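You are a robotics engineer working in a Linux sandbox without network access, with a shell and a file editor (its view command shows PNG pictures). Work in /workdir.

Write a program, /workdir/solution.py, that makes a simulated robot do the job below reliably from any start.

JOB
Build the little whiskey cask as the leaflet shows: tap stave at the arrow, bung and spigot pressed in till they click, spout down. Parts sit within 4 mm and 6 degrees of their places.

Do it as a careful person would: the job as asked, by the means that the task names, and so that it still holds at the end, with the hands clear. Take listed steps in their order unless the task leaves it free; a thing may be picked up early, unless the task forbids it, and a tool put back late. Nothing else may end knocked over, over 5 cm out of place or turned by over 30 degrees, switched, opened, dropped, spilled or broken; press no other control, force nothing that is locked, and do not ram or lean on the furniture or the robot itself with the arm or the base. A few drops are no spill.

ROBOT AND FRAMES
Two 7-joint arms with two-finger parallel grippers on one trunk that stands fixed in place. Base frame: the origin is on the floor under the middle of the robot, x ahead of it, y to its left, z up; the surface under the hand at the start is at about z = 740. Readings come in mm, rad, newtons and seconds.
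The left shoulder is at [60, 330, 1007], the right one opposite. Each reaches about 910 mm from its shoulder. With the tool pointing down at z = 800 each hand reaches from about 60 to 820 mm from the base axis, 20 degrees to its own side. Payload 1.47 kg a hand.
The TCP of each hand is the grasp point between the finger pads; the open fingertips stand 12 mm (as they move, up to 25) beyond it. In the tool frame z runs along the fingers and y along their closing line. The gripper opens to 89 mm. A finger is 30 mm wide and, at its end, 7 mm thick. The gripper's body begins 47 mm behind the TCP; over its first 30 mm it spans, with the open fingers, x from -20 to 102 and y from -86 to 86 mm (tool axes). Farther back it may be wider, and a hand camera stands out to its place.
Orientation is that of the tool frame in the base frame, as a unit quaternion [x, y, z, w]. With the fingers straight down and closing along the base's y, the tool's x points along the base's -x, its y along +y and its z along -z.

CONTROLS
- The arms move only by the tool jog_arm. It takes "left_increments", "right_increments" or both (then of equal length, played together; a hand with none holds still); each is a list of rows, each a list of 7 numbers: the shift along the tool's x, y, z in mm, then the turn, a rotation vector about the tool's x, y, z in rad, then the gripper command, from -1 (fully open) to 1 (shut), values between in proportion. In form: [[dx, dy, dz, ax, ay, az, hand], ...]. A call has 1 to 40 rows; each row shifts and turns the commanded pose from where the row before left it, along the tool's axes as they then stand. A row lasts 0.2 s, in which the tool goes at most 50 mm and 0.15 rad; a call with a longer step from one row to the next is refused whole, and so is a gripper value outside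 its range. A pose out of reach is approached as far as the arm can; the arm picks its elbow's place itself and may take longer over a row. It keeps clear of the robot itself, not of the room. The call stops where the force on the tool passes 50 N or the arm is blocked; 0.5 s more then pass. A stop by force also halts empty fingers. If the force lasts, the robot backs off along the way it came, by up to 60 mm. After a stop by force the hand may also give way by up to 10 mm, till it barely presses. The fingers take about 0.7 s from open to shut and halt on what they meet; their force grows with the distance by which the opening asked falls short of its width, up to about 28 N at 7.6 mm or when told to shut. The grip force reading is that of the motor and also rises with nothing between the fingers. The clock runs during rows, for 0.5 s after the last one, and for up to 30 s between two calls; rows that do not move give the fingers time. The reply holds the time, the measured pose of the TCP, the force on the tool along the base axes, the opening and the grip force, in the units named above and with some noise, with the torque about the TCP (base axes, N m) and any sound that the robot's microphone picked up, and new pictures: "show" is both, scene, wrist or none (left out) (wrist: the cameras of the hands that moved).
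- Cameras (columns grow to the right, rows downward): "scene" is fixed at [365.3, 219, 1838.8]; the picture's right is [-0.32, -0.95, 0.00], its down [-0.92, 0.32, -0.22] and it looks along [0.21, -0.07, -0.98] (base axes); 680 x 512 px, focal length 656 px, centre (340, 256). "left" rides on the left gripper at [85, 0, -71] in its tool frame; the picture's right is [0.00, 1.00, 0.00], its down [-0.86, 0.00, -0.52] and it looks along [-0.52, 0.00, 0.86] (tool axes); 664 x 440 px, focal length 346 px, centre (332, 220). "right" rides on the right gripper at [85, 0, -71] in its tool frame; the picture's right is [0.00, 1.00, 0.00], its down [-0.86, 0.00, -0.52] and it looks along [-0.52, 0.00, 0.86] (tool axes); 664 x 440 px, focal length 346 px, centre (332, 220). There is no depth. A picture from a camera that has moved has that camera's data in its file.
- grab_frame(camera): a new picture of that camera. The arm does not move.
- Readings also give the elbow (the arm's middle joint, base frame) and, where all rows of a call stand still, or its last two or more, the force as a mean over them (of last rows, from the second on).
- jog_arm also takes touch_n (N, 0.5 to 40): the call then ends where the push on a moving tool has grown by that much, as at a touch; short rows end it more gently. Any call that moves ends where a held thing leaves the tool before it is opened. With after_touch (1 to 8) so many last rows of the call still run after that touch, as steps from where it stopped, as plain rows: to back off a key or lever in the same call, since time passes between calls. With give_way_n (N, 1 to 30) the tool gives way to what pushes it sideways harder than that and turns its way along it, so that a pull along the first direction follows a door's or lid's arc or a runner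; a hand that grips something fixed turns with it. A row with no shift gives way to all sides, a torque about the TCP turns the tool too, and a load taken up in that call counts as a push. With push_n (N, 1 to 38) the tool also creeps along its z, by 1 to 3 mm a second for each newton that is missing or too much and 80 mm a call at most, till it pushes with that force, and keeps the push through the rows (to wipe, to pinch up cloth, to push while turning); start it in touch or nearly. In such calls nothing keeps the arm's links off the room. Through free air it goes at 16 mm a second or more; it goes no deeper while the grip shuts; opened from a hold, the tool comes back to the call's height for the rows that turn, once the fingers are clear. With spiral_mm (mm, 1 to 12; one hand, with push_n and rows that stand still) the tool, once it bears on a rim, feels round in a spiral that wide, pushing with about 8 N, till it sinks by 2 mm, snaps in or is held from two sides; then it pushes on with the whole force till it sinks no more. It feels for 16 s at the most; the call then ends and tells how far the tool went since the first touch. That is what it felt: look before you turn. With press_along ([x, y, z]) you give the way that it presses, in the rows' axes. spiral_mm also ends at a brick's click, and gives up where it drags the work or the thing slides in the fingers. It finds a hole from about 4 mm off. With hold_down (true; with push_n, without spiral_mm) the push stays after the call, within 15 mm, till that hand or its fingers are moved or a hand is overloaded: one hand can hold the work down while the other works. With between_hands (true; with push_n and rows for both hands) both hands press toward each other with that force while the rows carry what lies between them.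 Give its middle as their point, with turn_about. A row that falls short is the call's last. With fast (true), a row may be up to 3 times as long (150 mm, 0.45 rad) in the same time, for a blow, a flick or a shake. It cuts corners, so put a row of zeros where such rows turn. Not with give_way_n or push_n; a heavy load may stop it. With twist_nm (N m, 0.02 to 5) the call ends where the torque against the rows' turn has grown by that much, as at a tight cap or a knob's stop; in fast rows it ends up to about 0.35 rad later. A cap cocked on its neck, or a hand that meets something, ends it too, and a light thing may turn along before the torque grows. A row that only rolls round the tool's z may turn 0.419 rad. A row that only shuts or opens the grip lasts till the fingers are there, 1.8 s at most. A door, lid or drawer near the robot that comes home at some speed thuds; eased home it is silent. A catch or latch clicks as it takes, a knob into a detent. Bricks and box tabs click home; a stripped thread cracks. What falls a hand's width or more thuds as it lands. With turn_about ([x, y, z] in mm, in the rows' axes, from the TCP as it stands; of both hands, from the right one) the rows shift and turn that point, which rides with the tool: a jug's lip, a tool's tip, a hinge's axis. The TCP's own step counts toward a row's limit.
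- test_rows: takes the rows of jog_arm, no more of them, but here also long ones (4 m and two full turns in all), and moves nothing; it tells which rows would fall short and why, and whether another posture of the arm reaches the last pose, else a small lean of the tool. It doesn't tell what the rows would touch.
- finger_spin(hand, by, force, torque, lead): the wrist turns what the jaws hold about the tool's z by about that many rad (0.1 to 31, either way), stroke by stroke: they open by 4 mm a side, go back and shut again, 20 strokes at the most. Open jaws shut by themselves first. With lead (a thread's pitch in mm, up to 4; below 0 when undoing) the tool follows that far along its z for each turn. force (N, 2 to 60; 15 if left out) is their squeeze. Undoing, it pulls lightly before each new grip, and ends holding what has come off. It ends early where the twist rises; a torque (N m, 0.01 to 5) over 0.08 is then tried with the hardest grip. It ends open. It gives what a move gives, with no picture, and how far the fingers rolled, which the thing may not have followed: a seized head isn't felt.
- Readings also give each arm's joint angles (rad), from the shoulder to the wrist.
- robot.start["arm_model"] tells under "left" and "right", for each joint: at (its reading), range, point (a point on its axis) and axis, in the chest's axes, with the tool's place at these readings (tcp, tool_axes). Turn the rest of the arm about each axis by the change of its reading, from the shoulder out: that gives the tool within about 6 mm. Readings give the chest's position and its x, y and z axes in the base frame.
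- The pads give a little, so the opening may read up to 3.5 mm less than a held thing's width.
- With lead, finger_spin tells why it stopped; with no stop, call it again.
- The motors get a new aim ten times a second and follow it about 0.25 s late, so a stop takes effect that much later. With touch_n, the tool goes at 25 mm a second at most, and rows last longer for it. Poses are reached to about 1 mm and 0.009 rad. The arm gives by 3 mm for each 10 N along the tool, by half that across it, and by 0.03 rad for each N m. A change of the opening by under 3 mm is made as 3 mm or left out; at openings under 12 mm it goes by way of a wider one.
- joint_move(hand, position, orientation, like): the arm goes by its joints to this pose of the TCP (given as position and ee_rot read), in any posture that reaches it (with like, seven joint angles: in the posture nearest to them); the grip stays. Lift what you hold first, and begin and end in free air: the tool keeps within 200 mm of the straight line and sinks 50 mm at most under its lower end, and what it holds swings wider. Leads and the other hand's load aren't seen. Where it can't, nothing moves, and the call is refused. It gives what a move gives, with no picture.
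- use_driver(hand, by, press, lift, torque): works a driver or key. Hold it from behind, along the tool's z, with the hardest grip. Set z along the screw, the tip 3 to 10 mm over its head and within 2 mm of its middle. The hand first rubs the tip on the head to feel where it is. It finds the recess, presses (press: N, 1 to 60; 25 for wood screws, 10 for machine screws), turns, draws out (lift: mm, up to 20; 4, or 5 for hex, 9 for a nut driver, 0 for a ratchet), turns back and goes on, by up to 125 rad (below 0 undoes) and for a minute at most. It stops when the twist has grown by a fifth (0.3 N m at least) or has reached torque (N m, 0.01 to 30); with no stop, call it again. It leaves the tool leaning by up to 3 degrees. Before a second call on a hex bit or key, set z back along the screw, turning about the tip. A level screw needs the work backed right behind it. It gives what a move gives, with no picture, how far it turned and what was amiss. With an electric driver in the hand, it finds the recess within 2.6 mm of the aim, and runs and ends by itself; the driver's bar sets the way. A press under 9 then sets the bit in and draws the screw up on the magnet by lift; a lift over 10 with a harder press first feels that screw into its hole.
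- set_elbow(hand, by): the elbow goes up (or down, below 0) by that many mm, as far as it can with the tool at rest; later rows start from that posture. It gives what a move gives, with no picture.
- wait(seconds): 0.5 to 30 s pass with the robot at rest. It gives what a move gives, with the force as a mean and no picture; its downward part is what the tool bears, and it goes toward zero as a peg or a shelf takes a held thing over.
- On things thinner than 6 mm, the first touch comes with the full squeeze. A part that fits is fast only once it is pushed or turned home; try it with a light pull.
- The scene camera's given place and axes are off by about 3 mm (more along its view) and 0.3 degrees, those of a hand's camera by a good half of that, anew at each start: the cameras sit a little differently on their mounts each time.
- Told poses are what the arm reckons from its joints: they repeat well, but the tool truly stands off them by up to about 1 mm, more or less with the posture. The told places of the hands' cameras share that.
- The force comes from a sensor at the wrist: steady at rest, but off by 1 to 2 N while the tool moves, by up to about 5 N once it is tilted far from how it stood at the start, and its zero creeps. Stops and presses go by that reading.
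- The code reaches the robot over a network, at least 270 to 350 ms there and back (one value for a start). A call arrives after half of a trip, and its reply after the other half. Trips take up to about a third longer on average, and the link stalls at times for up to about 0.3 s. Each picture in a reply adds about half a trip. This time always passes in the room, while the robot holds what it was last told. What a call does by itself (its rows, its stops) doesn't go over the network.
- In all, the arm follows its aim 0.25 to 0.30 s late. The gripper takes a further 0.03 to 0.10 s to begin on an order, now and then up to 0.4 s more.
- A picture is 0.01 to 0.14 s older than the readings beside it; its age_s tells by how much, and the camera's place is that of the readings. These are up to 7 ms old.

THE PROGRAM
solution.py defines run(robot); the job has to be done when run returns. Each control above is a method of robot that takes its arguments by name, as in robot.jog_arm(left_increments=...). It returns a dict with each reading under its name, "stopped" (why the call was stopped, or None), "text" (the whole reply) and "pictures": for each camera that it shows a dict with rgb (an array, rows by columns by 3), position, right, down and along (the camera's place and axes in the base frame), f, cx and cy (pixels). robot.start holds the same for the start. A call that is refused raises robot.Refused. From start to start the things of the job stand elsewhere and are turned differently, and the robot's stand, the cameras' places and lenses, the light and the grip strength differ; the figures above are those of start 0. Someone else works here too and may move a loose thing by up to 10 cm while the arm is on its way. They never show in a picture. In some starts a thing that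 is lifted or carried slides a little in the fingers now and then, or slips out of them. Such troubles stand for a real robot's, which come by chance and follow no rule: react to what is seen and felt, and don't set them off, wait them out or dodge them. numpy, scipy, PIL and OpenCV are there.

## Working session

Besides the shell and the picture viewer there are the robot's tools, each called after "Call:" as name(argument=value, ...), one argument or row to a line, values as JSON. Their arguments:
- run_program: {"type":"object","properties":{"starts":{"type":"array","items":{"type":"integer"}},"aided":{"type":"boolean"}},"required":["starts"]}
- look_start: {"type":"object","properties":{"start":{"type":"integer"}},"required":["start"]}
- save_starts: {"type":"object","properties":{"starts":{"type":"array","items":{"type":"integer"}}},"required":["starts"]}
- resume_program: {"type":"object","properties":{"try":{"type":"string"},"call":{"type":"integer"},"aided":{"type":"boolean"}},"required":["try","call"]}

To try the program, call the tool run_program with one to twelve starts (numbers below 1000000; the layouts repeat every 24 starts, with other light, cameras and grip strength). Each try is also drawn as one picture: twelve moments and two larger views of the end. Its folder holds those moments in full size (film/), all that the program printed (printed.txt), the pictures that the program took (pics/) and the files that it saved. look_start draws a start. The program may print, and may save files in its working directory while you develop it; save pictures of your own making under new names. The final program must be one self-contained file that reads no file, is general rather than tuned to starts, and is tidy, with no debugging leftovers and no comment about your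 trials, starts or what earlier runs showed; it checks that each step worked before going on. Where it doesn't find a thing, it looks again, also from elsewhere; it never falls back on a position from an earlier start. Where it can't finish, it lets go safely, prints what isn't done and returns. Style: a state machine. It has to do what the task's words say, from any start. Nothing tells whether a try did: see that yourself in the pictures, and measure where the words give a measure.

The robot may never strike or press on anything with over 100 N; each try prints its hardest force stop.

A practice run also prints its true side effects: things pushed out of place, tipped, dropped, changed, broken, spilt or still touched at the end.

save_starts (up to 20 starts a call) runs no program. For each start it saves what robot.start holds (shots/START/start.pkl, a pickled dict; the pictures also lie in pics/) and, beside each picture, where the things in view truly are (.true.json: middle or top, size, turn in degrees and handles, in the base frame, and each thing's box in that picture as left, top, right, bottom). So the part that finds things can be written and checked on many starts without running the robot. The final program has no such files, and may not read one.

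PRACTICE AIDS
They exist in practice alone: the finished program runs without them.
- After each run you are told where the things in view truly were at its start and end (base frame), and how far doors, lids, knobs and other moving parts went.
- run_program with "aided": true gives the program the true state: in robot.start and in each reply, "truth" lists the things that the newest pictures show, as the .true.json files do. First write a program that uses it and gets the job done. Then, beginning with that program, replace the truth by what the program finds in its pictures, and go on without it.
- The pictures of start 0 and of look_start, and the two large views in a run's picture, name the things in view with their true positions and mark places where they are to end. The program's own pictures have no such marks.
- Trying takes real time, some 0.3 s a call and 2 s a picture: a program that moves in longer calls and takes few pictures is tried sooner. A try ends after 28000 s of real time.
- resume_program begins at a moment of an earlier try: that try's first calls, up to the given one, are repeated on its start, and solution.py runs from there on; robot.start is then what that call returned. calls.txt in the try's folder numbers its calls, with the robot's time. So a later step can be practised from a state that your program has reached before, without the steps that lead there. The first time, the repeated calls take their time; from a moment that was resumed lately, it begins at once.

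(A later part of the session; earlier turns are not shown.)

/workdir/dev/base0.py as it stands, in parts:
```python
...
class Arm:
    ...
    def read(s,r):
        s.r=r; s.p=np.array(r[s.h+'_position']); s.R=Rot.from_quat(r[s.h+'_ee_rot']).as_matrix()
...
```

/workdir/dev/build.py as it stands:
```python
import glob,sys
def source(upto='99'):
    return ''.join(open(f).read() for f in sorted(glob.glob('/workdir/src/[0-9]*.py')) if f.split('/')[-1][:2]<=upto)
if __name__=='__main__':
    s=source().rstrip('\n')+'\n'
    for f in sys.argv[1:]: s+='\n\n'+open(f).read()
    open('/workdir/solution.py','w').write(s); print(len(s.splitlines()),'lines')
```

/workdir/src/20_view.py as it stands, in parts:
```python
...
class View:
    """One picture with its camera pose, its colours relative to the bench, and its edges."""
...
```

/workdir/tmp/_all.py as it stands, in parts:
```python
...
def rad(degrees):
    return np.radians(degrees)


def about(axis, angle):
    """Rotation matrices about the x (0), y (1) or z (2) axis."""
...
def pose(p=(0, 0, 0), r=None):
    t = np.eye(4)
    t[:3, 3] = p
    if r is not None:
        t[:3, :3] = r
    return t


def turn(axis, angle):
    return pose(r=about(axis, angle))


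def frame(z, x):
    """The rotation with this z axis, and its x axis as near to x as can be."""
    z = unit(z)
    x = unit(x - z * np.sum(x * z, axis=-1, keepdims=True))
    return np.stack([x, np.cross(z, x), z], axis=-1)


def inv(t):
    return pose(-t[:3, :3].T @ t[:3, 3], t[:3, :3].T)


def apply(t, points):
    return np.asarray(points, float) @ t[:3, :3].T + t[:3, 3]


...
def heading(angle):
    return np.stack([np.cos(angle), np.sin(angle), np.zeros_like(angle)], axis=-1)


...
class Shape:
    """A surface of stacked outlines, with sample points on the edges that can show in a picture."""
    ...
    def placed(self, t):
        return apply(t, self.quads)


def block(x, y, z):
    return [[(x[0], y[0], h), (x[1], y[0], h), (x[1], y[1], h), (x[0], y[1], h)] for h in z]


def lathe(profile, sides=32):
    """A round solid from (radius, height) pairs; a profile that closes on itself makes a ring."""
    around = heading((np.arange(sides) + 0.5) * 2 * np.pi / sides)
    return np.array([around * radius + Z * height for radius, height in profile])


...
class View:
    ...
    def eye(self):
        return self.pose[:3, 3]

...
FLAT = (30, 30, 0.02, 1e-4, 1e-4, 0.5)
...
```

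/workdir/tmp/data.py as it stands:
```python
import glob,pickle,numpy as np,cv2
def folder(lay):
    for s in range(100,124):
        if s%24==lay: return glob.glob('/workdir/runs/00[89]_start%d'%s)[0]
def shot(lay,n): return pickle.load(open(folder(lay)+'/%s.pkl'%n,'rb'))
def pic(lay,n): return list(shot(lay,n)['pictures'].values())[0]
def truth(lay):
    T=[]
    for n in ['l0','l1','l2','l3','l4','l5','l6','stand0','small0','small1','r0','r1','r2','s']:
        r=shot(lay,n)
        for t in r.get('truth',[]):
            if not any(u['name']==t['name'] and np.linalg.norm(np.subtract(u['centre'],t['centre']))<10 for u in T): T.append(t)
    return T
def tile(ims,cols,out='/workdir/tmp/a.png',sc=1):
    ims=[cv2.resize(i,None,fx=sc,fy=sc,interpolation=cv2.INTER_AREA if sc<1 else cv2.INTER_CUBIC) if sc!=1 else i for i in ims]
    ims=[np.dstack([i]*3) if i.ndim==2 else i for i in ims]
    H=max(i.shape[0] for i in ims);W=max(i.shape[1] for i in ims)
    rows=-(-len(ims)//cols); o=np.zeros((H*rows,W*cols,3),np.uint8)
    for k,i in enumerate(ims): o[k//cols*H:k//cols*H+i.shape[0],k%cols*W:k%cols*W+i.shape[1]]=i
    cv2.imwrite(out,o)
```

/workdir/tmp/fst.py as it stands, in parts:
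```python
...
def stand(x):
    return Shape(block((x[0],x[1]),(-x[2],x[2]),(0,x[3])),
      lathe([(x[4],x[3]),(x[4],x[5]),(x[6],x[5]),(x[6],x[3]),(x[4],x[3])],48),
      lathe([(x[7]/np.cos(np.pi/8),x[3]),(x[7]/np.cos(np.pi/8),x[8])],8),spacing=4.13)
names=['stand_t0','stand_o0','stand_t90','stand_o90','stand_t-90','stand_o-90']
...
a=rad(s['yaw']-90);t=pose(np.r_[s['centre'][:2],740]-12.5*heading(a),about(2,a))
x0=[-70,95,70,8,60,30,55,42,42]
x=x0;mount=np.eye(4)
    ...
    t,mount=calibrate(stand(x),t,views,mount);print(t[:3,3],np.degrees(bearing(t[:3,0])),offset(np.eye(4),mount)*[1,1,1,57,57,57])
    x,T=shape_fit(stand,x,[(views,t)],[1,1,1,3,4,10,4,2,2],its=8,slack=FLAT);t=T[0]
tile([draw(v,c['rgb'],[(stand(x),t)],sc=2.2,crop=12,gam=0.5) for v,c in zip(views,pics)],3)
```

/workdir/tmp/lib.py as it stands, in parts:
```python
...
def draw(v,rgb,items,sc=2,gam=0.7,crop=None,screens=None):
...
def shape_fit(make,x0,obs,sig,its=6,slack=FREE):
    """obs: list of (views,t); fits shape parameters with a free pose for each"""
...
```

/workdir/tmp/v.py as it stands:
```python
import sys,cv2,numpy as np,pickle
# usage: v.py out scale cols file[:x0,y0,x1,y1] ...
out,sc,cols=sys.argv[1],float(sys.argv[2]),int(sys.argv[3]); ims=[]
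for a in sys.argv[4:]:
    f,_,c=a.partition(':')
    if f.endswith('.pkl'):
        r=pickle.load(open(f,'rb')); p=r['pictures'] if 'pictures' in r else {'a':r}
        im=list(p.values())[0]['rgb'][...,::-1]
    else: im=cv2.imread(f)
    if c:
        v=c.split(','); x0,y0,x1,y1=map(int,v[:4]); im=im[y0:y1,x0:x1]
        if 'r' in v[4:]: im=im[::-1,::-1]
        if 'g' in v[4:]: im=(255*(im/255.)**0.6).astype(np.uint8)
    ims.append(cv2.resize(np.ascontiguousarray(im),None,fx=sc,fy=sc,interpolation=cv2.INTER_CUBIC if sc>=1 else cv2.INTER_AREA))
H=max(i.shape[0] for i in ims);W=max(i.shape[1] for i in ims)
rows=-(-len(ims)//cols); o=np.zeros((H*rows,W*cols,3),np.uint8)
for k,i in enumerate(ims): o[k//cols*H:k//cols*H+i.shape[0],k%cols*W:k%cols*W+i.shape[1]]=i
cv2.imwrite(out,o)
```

View /workdir/tmp/a.png

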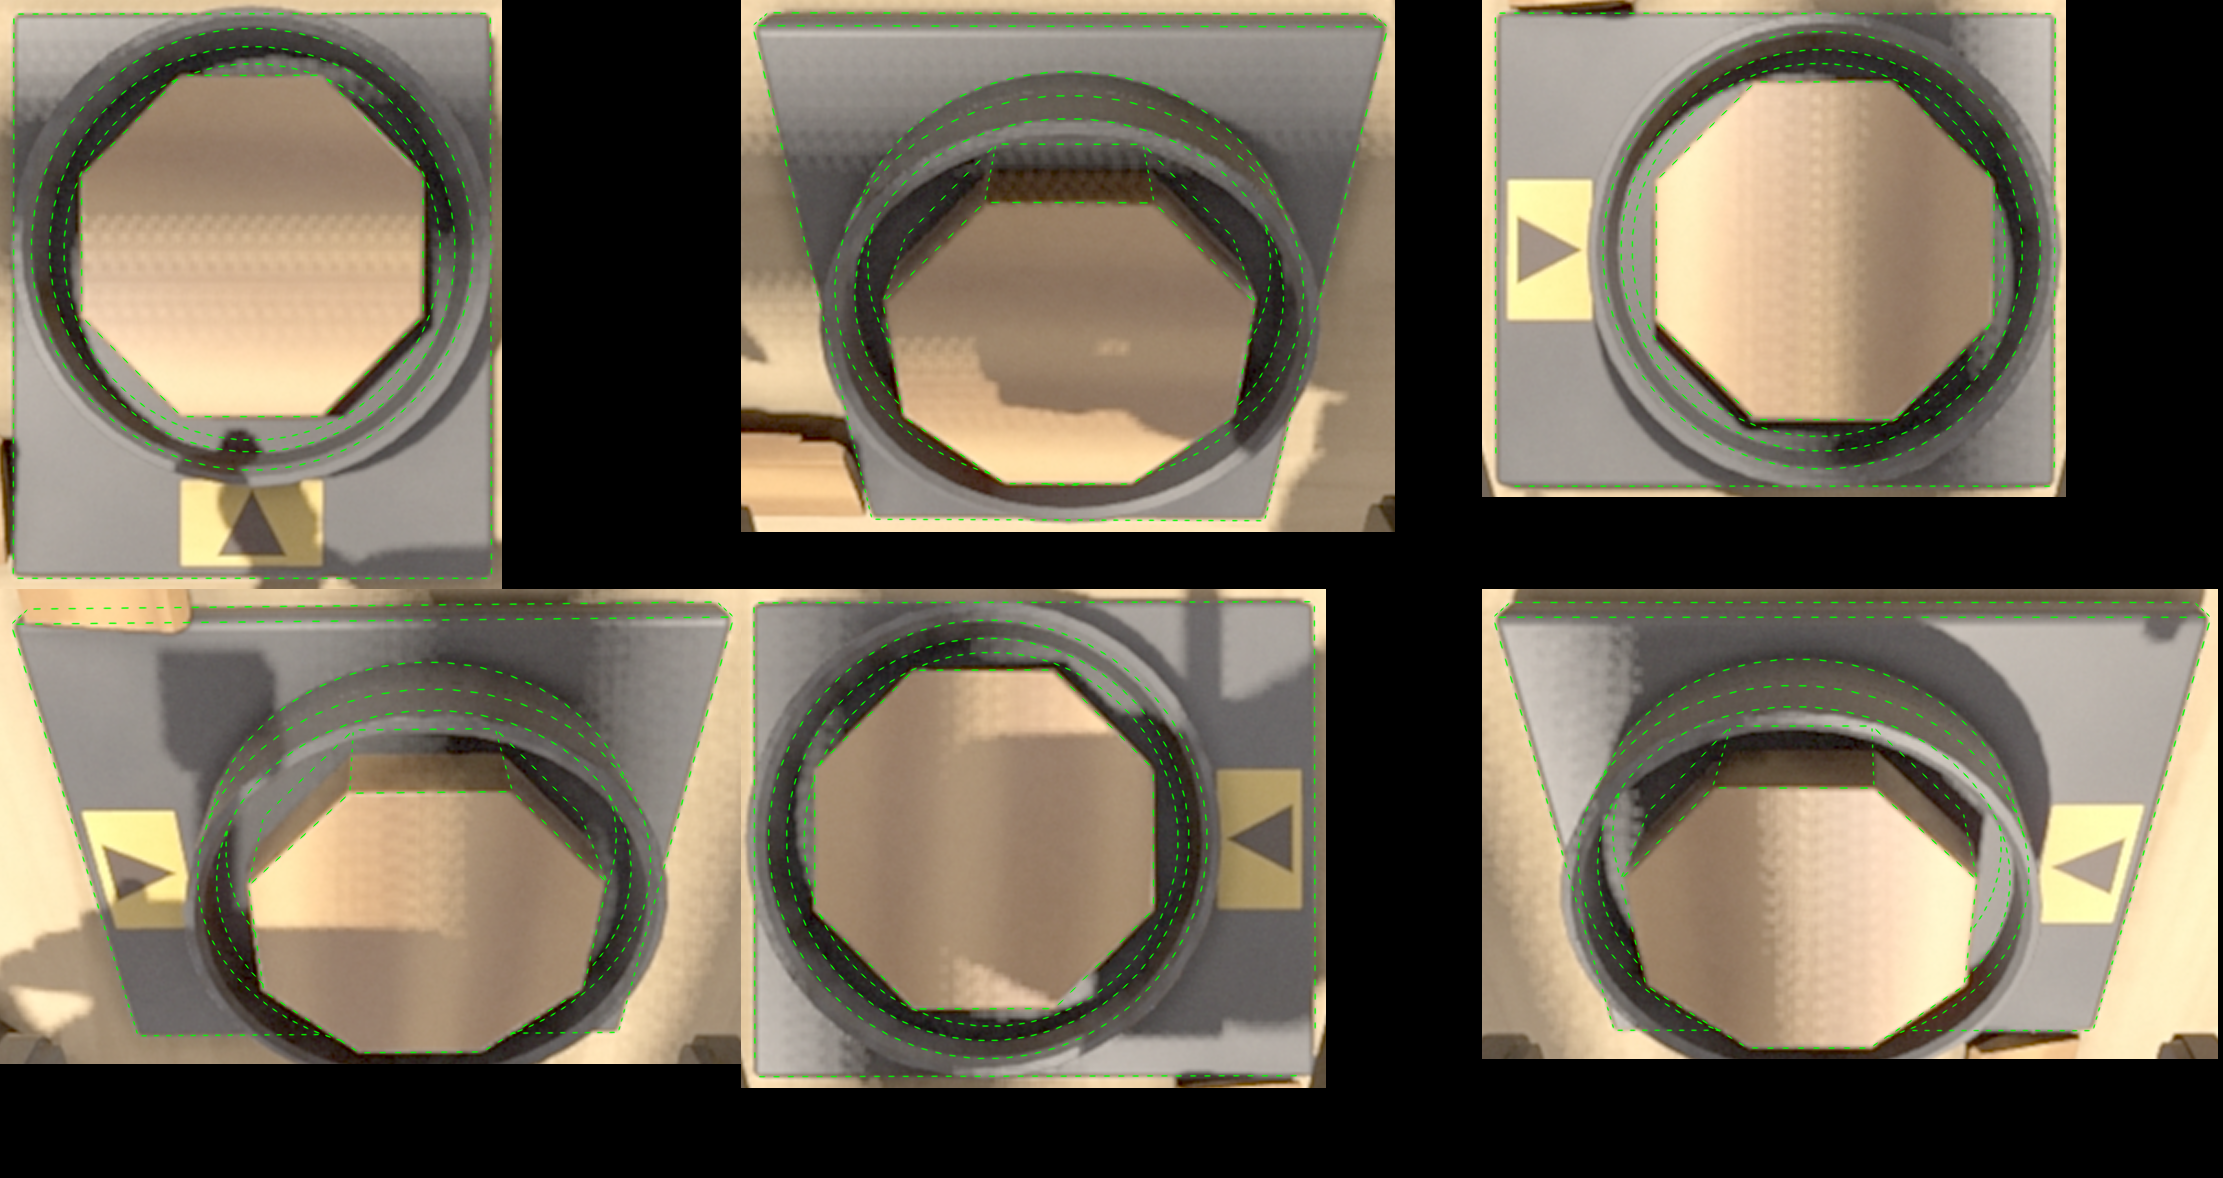

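```bash
cd /workdir/tmp; python3 - <<'EOF'
import re
s=open('fst.py').read()
s=s.replace("lathe([(x[4],x[3]),(x[4],x[5]),(x[6],x[5]),(x[6],x[3]),(x[4],x[3])],48)","lathe([(x[4],x[3]),(x[4],x[5]),(x[6],x[5]),(x[10],x[11]),(x[12],x[9])],48)")
s=s.replace("lathe([(x[7]/np.cos(np.pi/8),x[3]),","lathe([(x[7]/np.cos(np.pi/8),x[9]),")
s=s.replace("x0=[-70,95,70,8,60,30,55,42,42]","x0=[-69,94,69,10.8,60,41,57,42.3,41.6,24,55,36,55]").replace("[1,1,1,3,4,10,4,2,2]","[1,1,1,3,4,4,4,2,2,4,2,3,2]").replace("sc=2.2,crop=12,gam=0.5","sc=2.6,crop=0,gam=0.45")
s=s.replace("tile([draw","tile([draw").replace("zip(views,pics)],3)","list(zip(views,pics))[2:]],2)")
open('fst.py','w').write(s)
EOF
python3 fst.py
```

```text
{'name': 'cask stand', 'centre': [592.0, 60.0, 761.0], 'size': [140.0, 165.0, 42.0], 'yaw': -90.0, 'tilt': 0, 'foot_top_z': [740.0, 782.0]}
[605.22  60.35 740.  ] -179.71009584138298 [ 0.69 -0.26 -1.52 -0.09  0.   -0.13]
[-69.02  93.94  68.88  10.91  59.67  41.31  57.33  42.44  41.56  24.    54.89  36.85  55.39] 
 sd [0.06 0.07 0.04 0.1  0.03 0.08 0.05 0.04 0.1  0.21 0.13 0.45 0.09] 
 score [0.78]
[605.2   60.32 740.01] -179.69748089363407 [ 0.66 -0.32 -1.51 -0.12  0.01 -0.14]
[-68.98  93.92  68.84  10.98  59.66  41.35  57.32  42.43  41.61  24.02  55.16  39.44  55.38] 
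 sd [0.06 0.07 0.04 0.1  0.03 0.08 0.05 0.04 0.1  0.21 0.04 0.1  0.09] 
 score [0.8]
[605.2   60.32 740.03] -179.69570915266257 [ 0.66 -0.27 -1.51 -0.11  0.02 -0.14]
[-68.97  93.91  68.81  11.02  59.65  41.38  57.3   42.41  41.64  24.05  55.14  39.48  55.38] 
 sd [0.06 0.07 0.04 0.1  0.03 0.08 0.05 0.04 0.1  0.21 0.04 0.1  0.09] 
 score [0.8]
```

View /workdir/tmp/a.png

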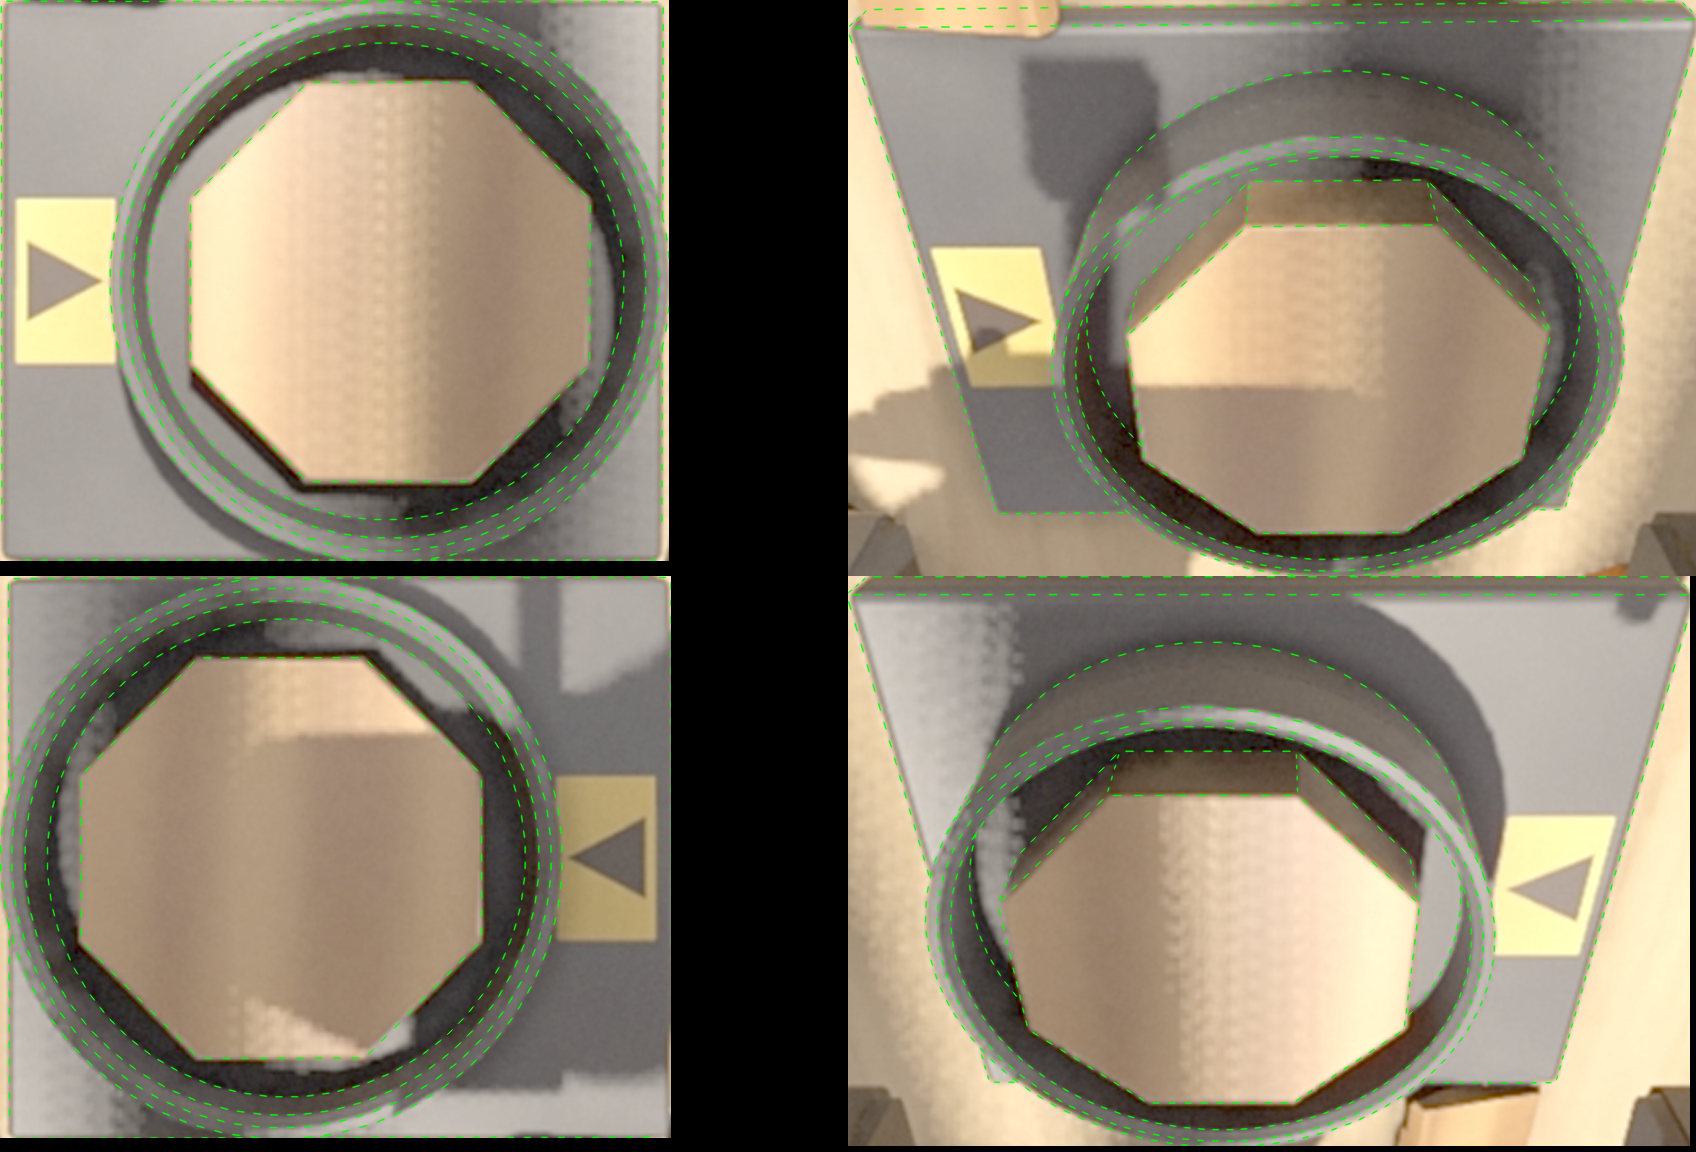

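```bash
cd /workdir
cd tmp; python3 v.py a.png 1.4 2 ../runs/005_start0/spig_0.pkl:0,0,664,440,g ../runs/005_start0/spig_60.pkl:0,0,664,440,g ../runs/005_start0/spig_-60.pkl:0,0,664,440,g ../runs/005_start0/spig_-120.pkl:0,0,664,440,g
python3 v.py b.png 1.4 2 ../runs/006_start1/heado.pkl ../runs/006_start1/irono.pkl ../runs/006_start1/brasst.pkl ../runs/004_start0/rack0.pkl
```

```text
(no output)
```

View /workdir/tmp/a.png

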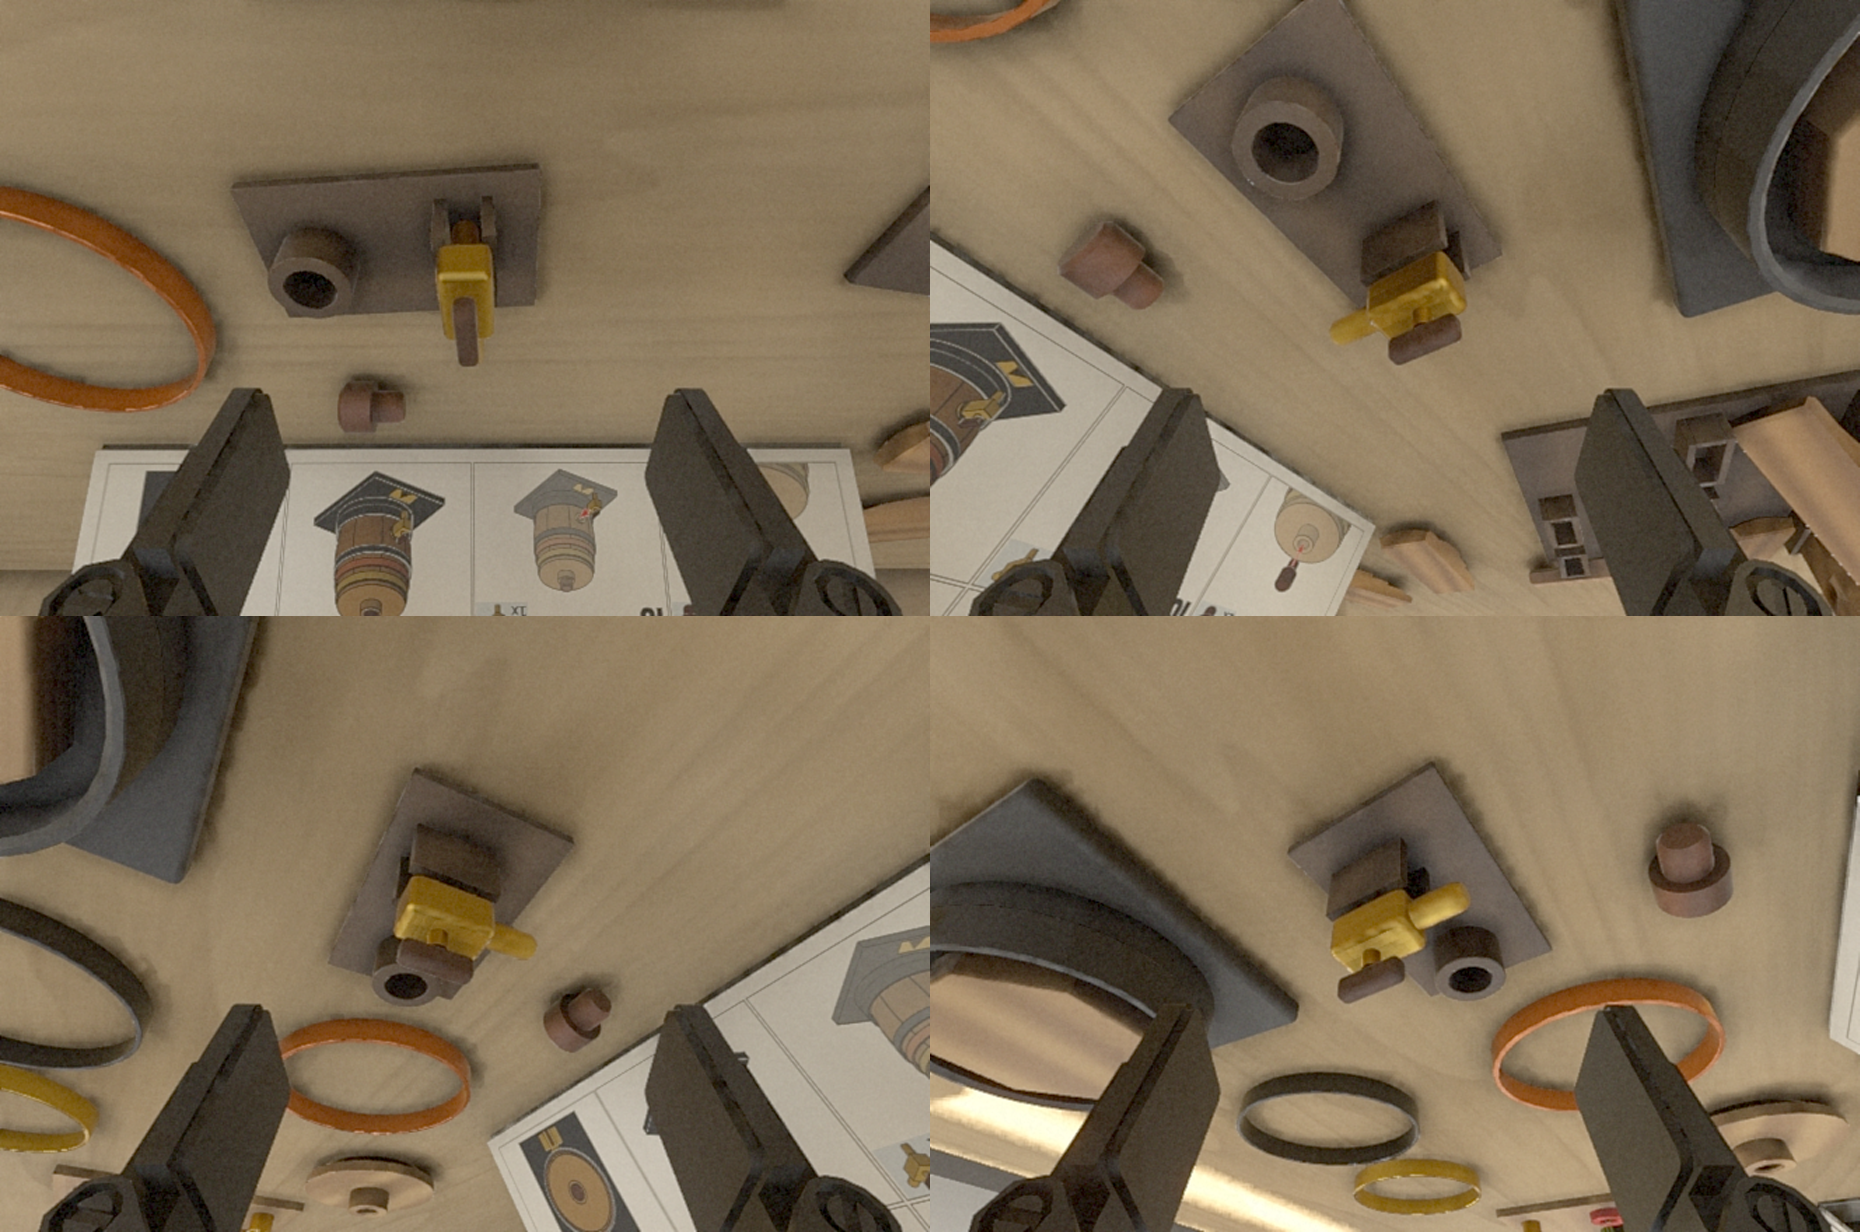

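View /workdir/tmp/b.png

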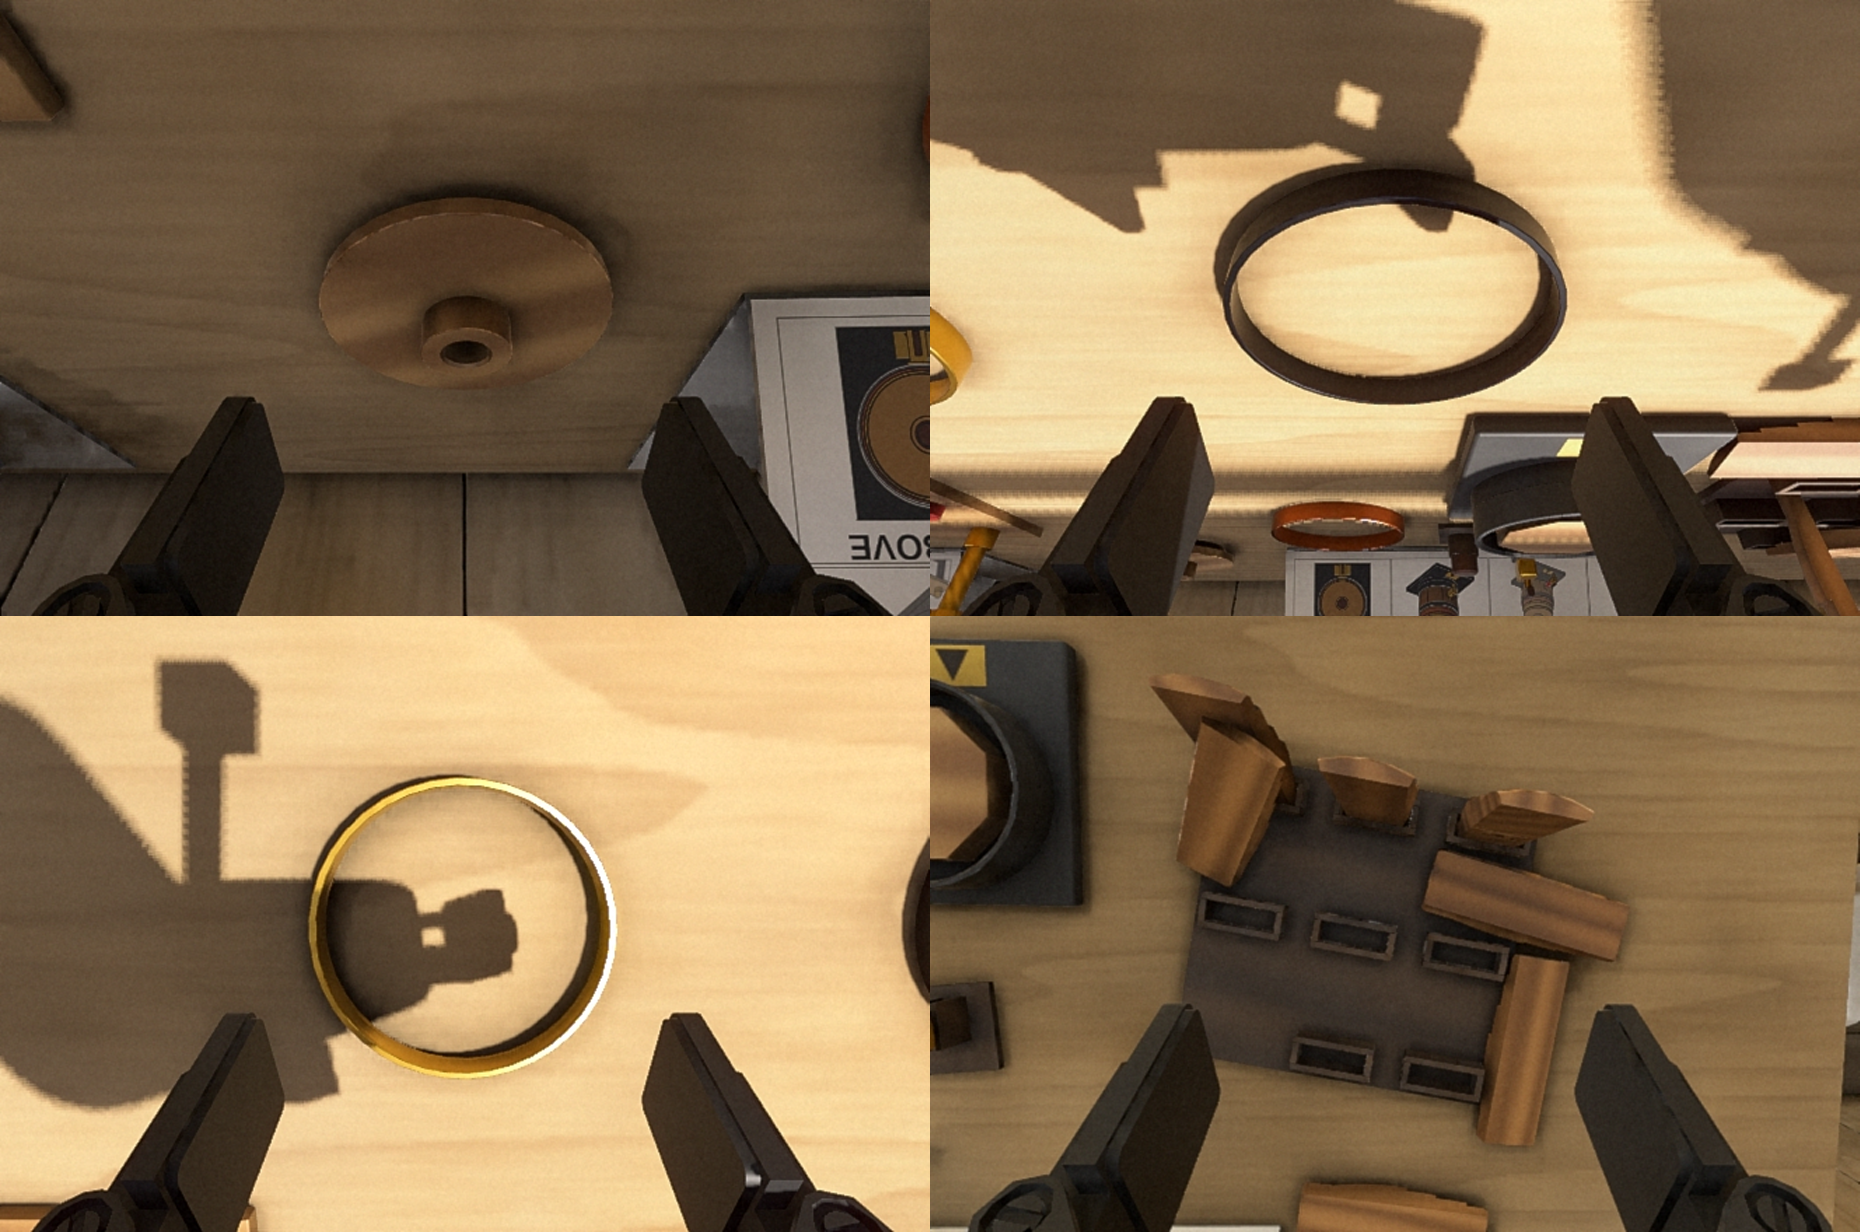

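```bash
cd /workdir/tmp; cat >> lib.py <<'EOF'
CAM=pose([85,0,-71],frame(np.array([-0.5175,0,0.8557]),Y))
def toolof(c): return pose(c['position'],frame(c['along'],np.array(c['right'],float)))@inv(CAM)
FING=Shape(block((-17,17),(44,60),(-60,13)),block((-17,17),(-60,-44),(-60,13)))
def load(f): return list(pickle.load(open('/workdir/runs/'+f+'.pkl','rb'))['pictures'].values())[0]
def mk(c,mount=np.eye(4)): 
    v=View(c,mount,screens=[FING.placed(toolof(c))]);v.rgb=c['rgb'];return v
def tr(lay,name): return [t for t in truth(lay) if t['name']==name]
EOF
cat > fsp.py <<'EOF'
from lib import *
def spigot(x):
    return Shape(block((x[0],0),(-x[1],x[1]),(x[2],x[3])),
      apply(turn(1,np.pi/2),lathe([(x[4],0),(x[4],x[5]),(x[6],x[7])],16)),
      lathe([(3,x[3]),(3,x[8])],12)+X*(x[10]+x[11])/2,
      block((x[10],x[11]),(-x[12],x[12]),(x[8],x[9])),
      lathe([(4.5,x[14]),(4.5,x[2])],12)+X*x[13],spacing=2.13)
def holder(x):
    return Shape(block((-x[0],x[0]),(-x[1],x[1]),(0,x[2])),
      lathe([(x[3],x[2]),(x[3],x[4]),(x[5],x[4]),(x[5],x[2])],24)+Y*x[6],
      block((x[7],x[8]),(x[9],x[10]),(x[2],x[13])),block((x[7],x[8]),(x[11],x[12]),(x[2],x[13])),spacing=3.13)
def bung(x):
    return Shape(lathe([(x[0],-14.5),(x[1],x[2]),(x[1],x[3]),(x[4],x[3]),(x[4],x[5])],20),spacing=2.13)
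V=[mk(load('005_start0/spig_%d'%a)) for a in (0,60,-60,-120)]+[mk(load('004_start0/spig%d'%a)) for a in (0,1)]
s=tr(0,'brass spigot')[0];a=rad(s['yaw']+90);t=pose(np.array(s['centre'])+6.5*heading(a)+[0,0,2],about(2,a))
x,T=shape_fit(spigot,[-30,8,-9,9,5,13,3.5,17,15,21,-27,-3,3,-22,-24],[(V,t)],[2,1,2,2,1,3,1,2,3,3,3,3,1,1,1],its=10,slack=(30,30,30,.01,.01,.5));t=T[0];print(t,s)
sp=(spigot(x),t)
h=tr(0,'tap holder')[0];a=rad(h['yaw']+90);th=pose(np.r_[h['centre'][:2],740],about(2,a))
for v in V: v.screens=np.concatenate([v.screens,sp[0].placed(t)])
xh,T=shape_fit(holder,[30,50,5,13,27,8.5,-25,-20,8,16,19,31,34,25],[(V,th)],[.5,.5,2,2,2,2,2,4,4,3,3,3,3,3],its=10,slack=FLAT);th=T[0];print(th,inv(th)@t)
b=tr(0,'bung')[0]
tb=pose(b['centre'],frame(-Y,X))
xb,T=shape_fit(bung,[7,8.5,-12,0,12,14.5],[(V,tb)],[2,2,2,2,1,1],its=10);tb=T[0];print(tb)
for v in V: v.screens=v.screens[:len(FING.quads)]
tile([draw(v,v.rgb,[sp,(holder(xh),th)],sc=4,crop=5,gam=0.5) for v in V[:4]]+[draw(v,v.rgb,[(bung(xb),tb)],sc=6,crop=25,gam=0.5) for v in (V[1],V[3])],3)
EOF
python3 fsp.py
```

```text
[-28.07   7.69  -9.81   7.28   4.3   15.15   2.69  17.78  15.3   20.32 -26.56  -0.81   3.13 -20.98 -22.29] 
 sd [0.17 0.05 0.23 0.25 0.09 0.59 0.43 0.33 0.25 0.23 0.22 0.27 0.06 0.27 0.39] 
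 score [0.48]
[[  1.    -0.07  -0.   681.92]
 [  0.07   1.     0.02 108.55]
 [ -0.    -0.02   1.   776.41]
 [  0.     0.     0.     1.  ]] {'name': 'brass spigot', 'centre': [677.0, 107.0, 773.0], 'size': [16.0, 47.0, 45.0], 'yaw': -86.0, 'tilt': 90, 'foot_top_z': [750.0, 797.0]}
[ 29.53  50.1    5.02  13.3   24.64   8.72 -26.08 -21.32   7.86  16.26  18.82  30.57  33.39  24.94] 
 sd [0.05 0.05 0.09 0.07 0.13 0.12 0.1  0.11 0.16 0.11 0.16 0.17 0.11 0.31] 
 score [0.52]
[[  1.    -0.07  -0.   677.17]
 [  0.07   1.    -0.    83.13]
 [  0.     0.     1.   740.  ]
 [  0.     0.     0.     1.  ]] [[ 1.    0.    0.    6.58]
 [-0.    1.    0.02 25.02]
 [-0.   -0.02  1.   36.41]
 [ 0.    0.    0.    1.  ]]
[  6.58   7.68 -13.92  -0.14  11.58  13.55] 
 sd [1.52 0.08 0.29 0.25 0.07 0.24] 
 score [0.56]
[[  0.89  -0.46  -0.02 762.39]
 [  0.     0.04  -1.    63.28]
 [  0.46   0.89   0.04 752.17]
 [  0.     0.     0.     1.  ]]
```

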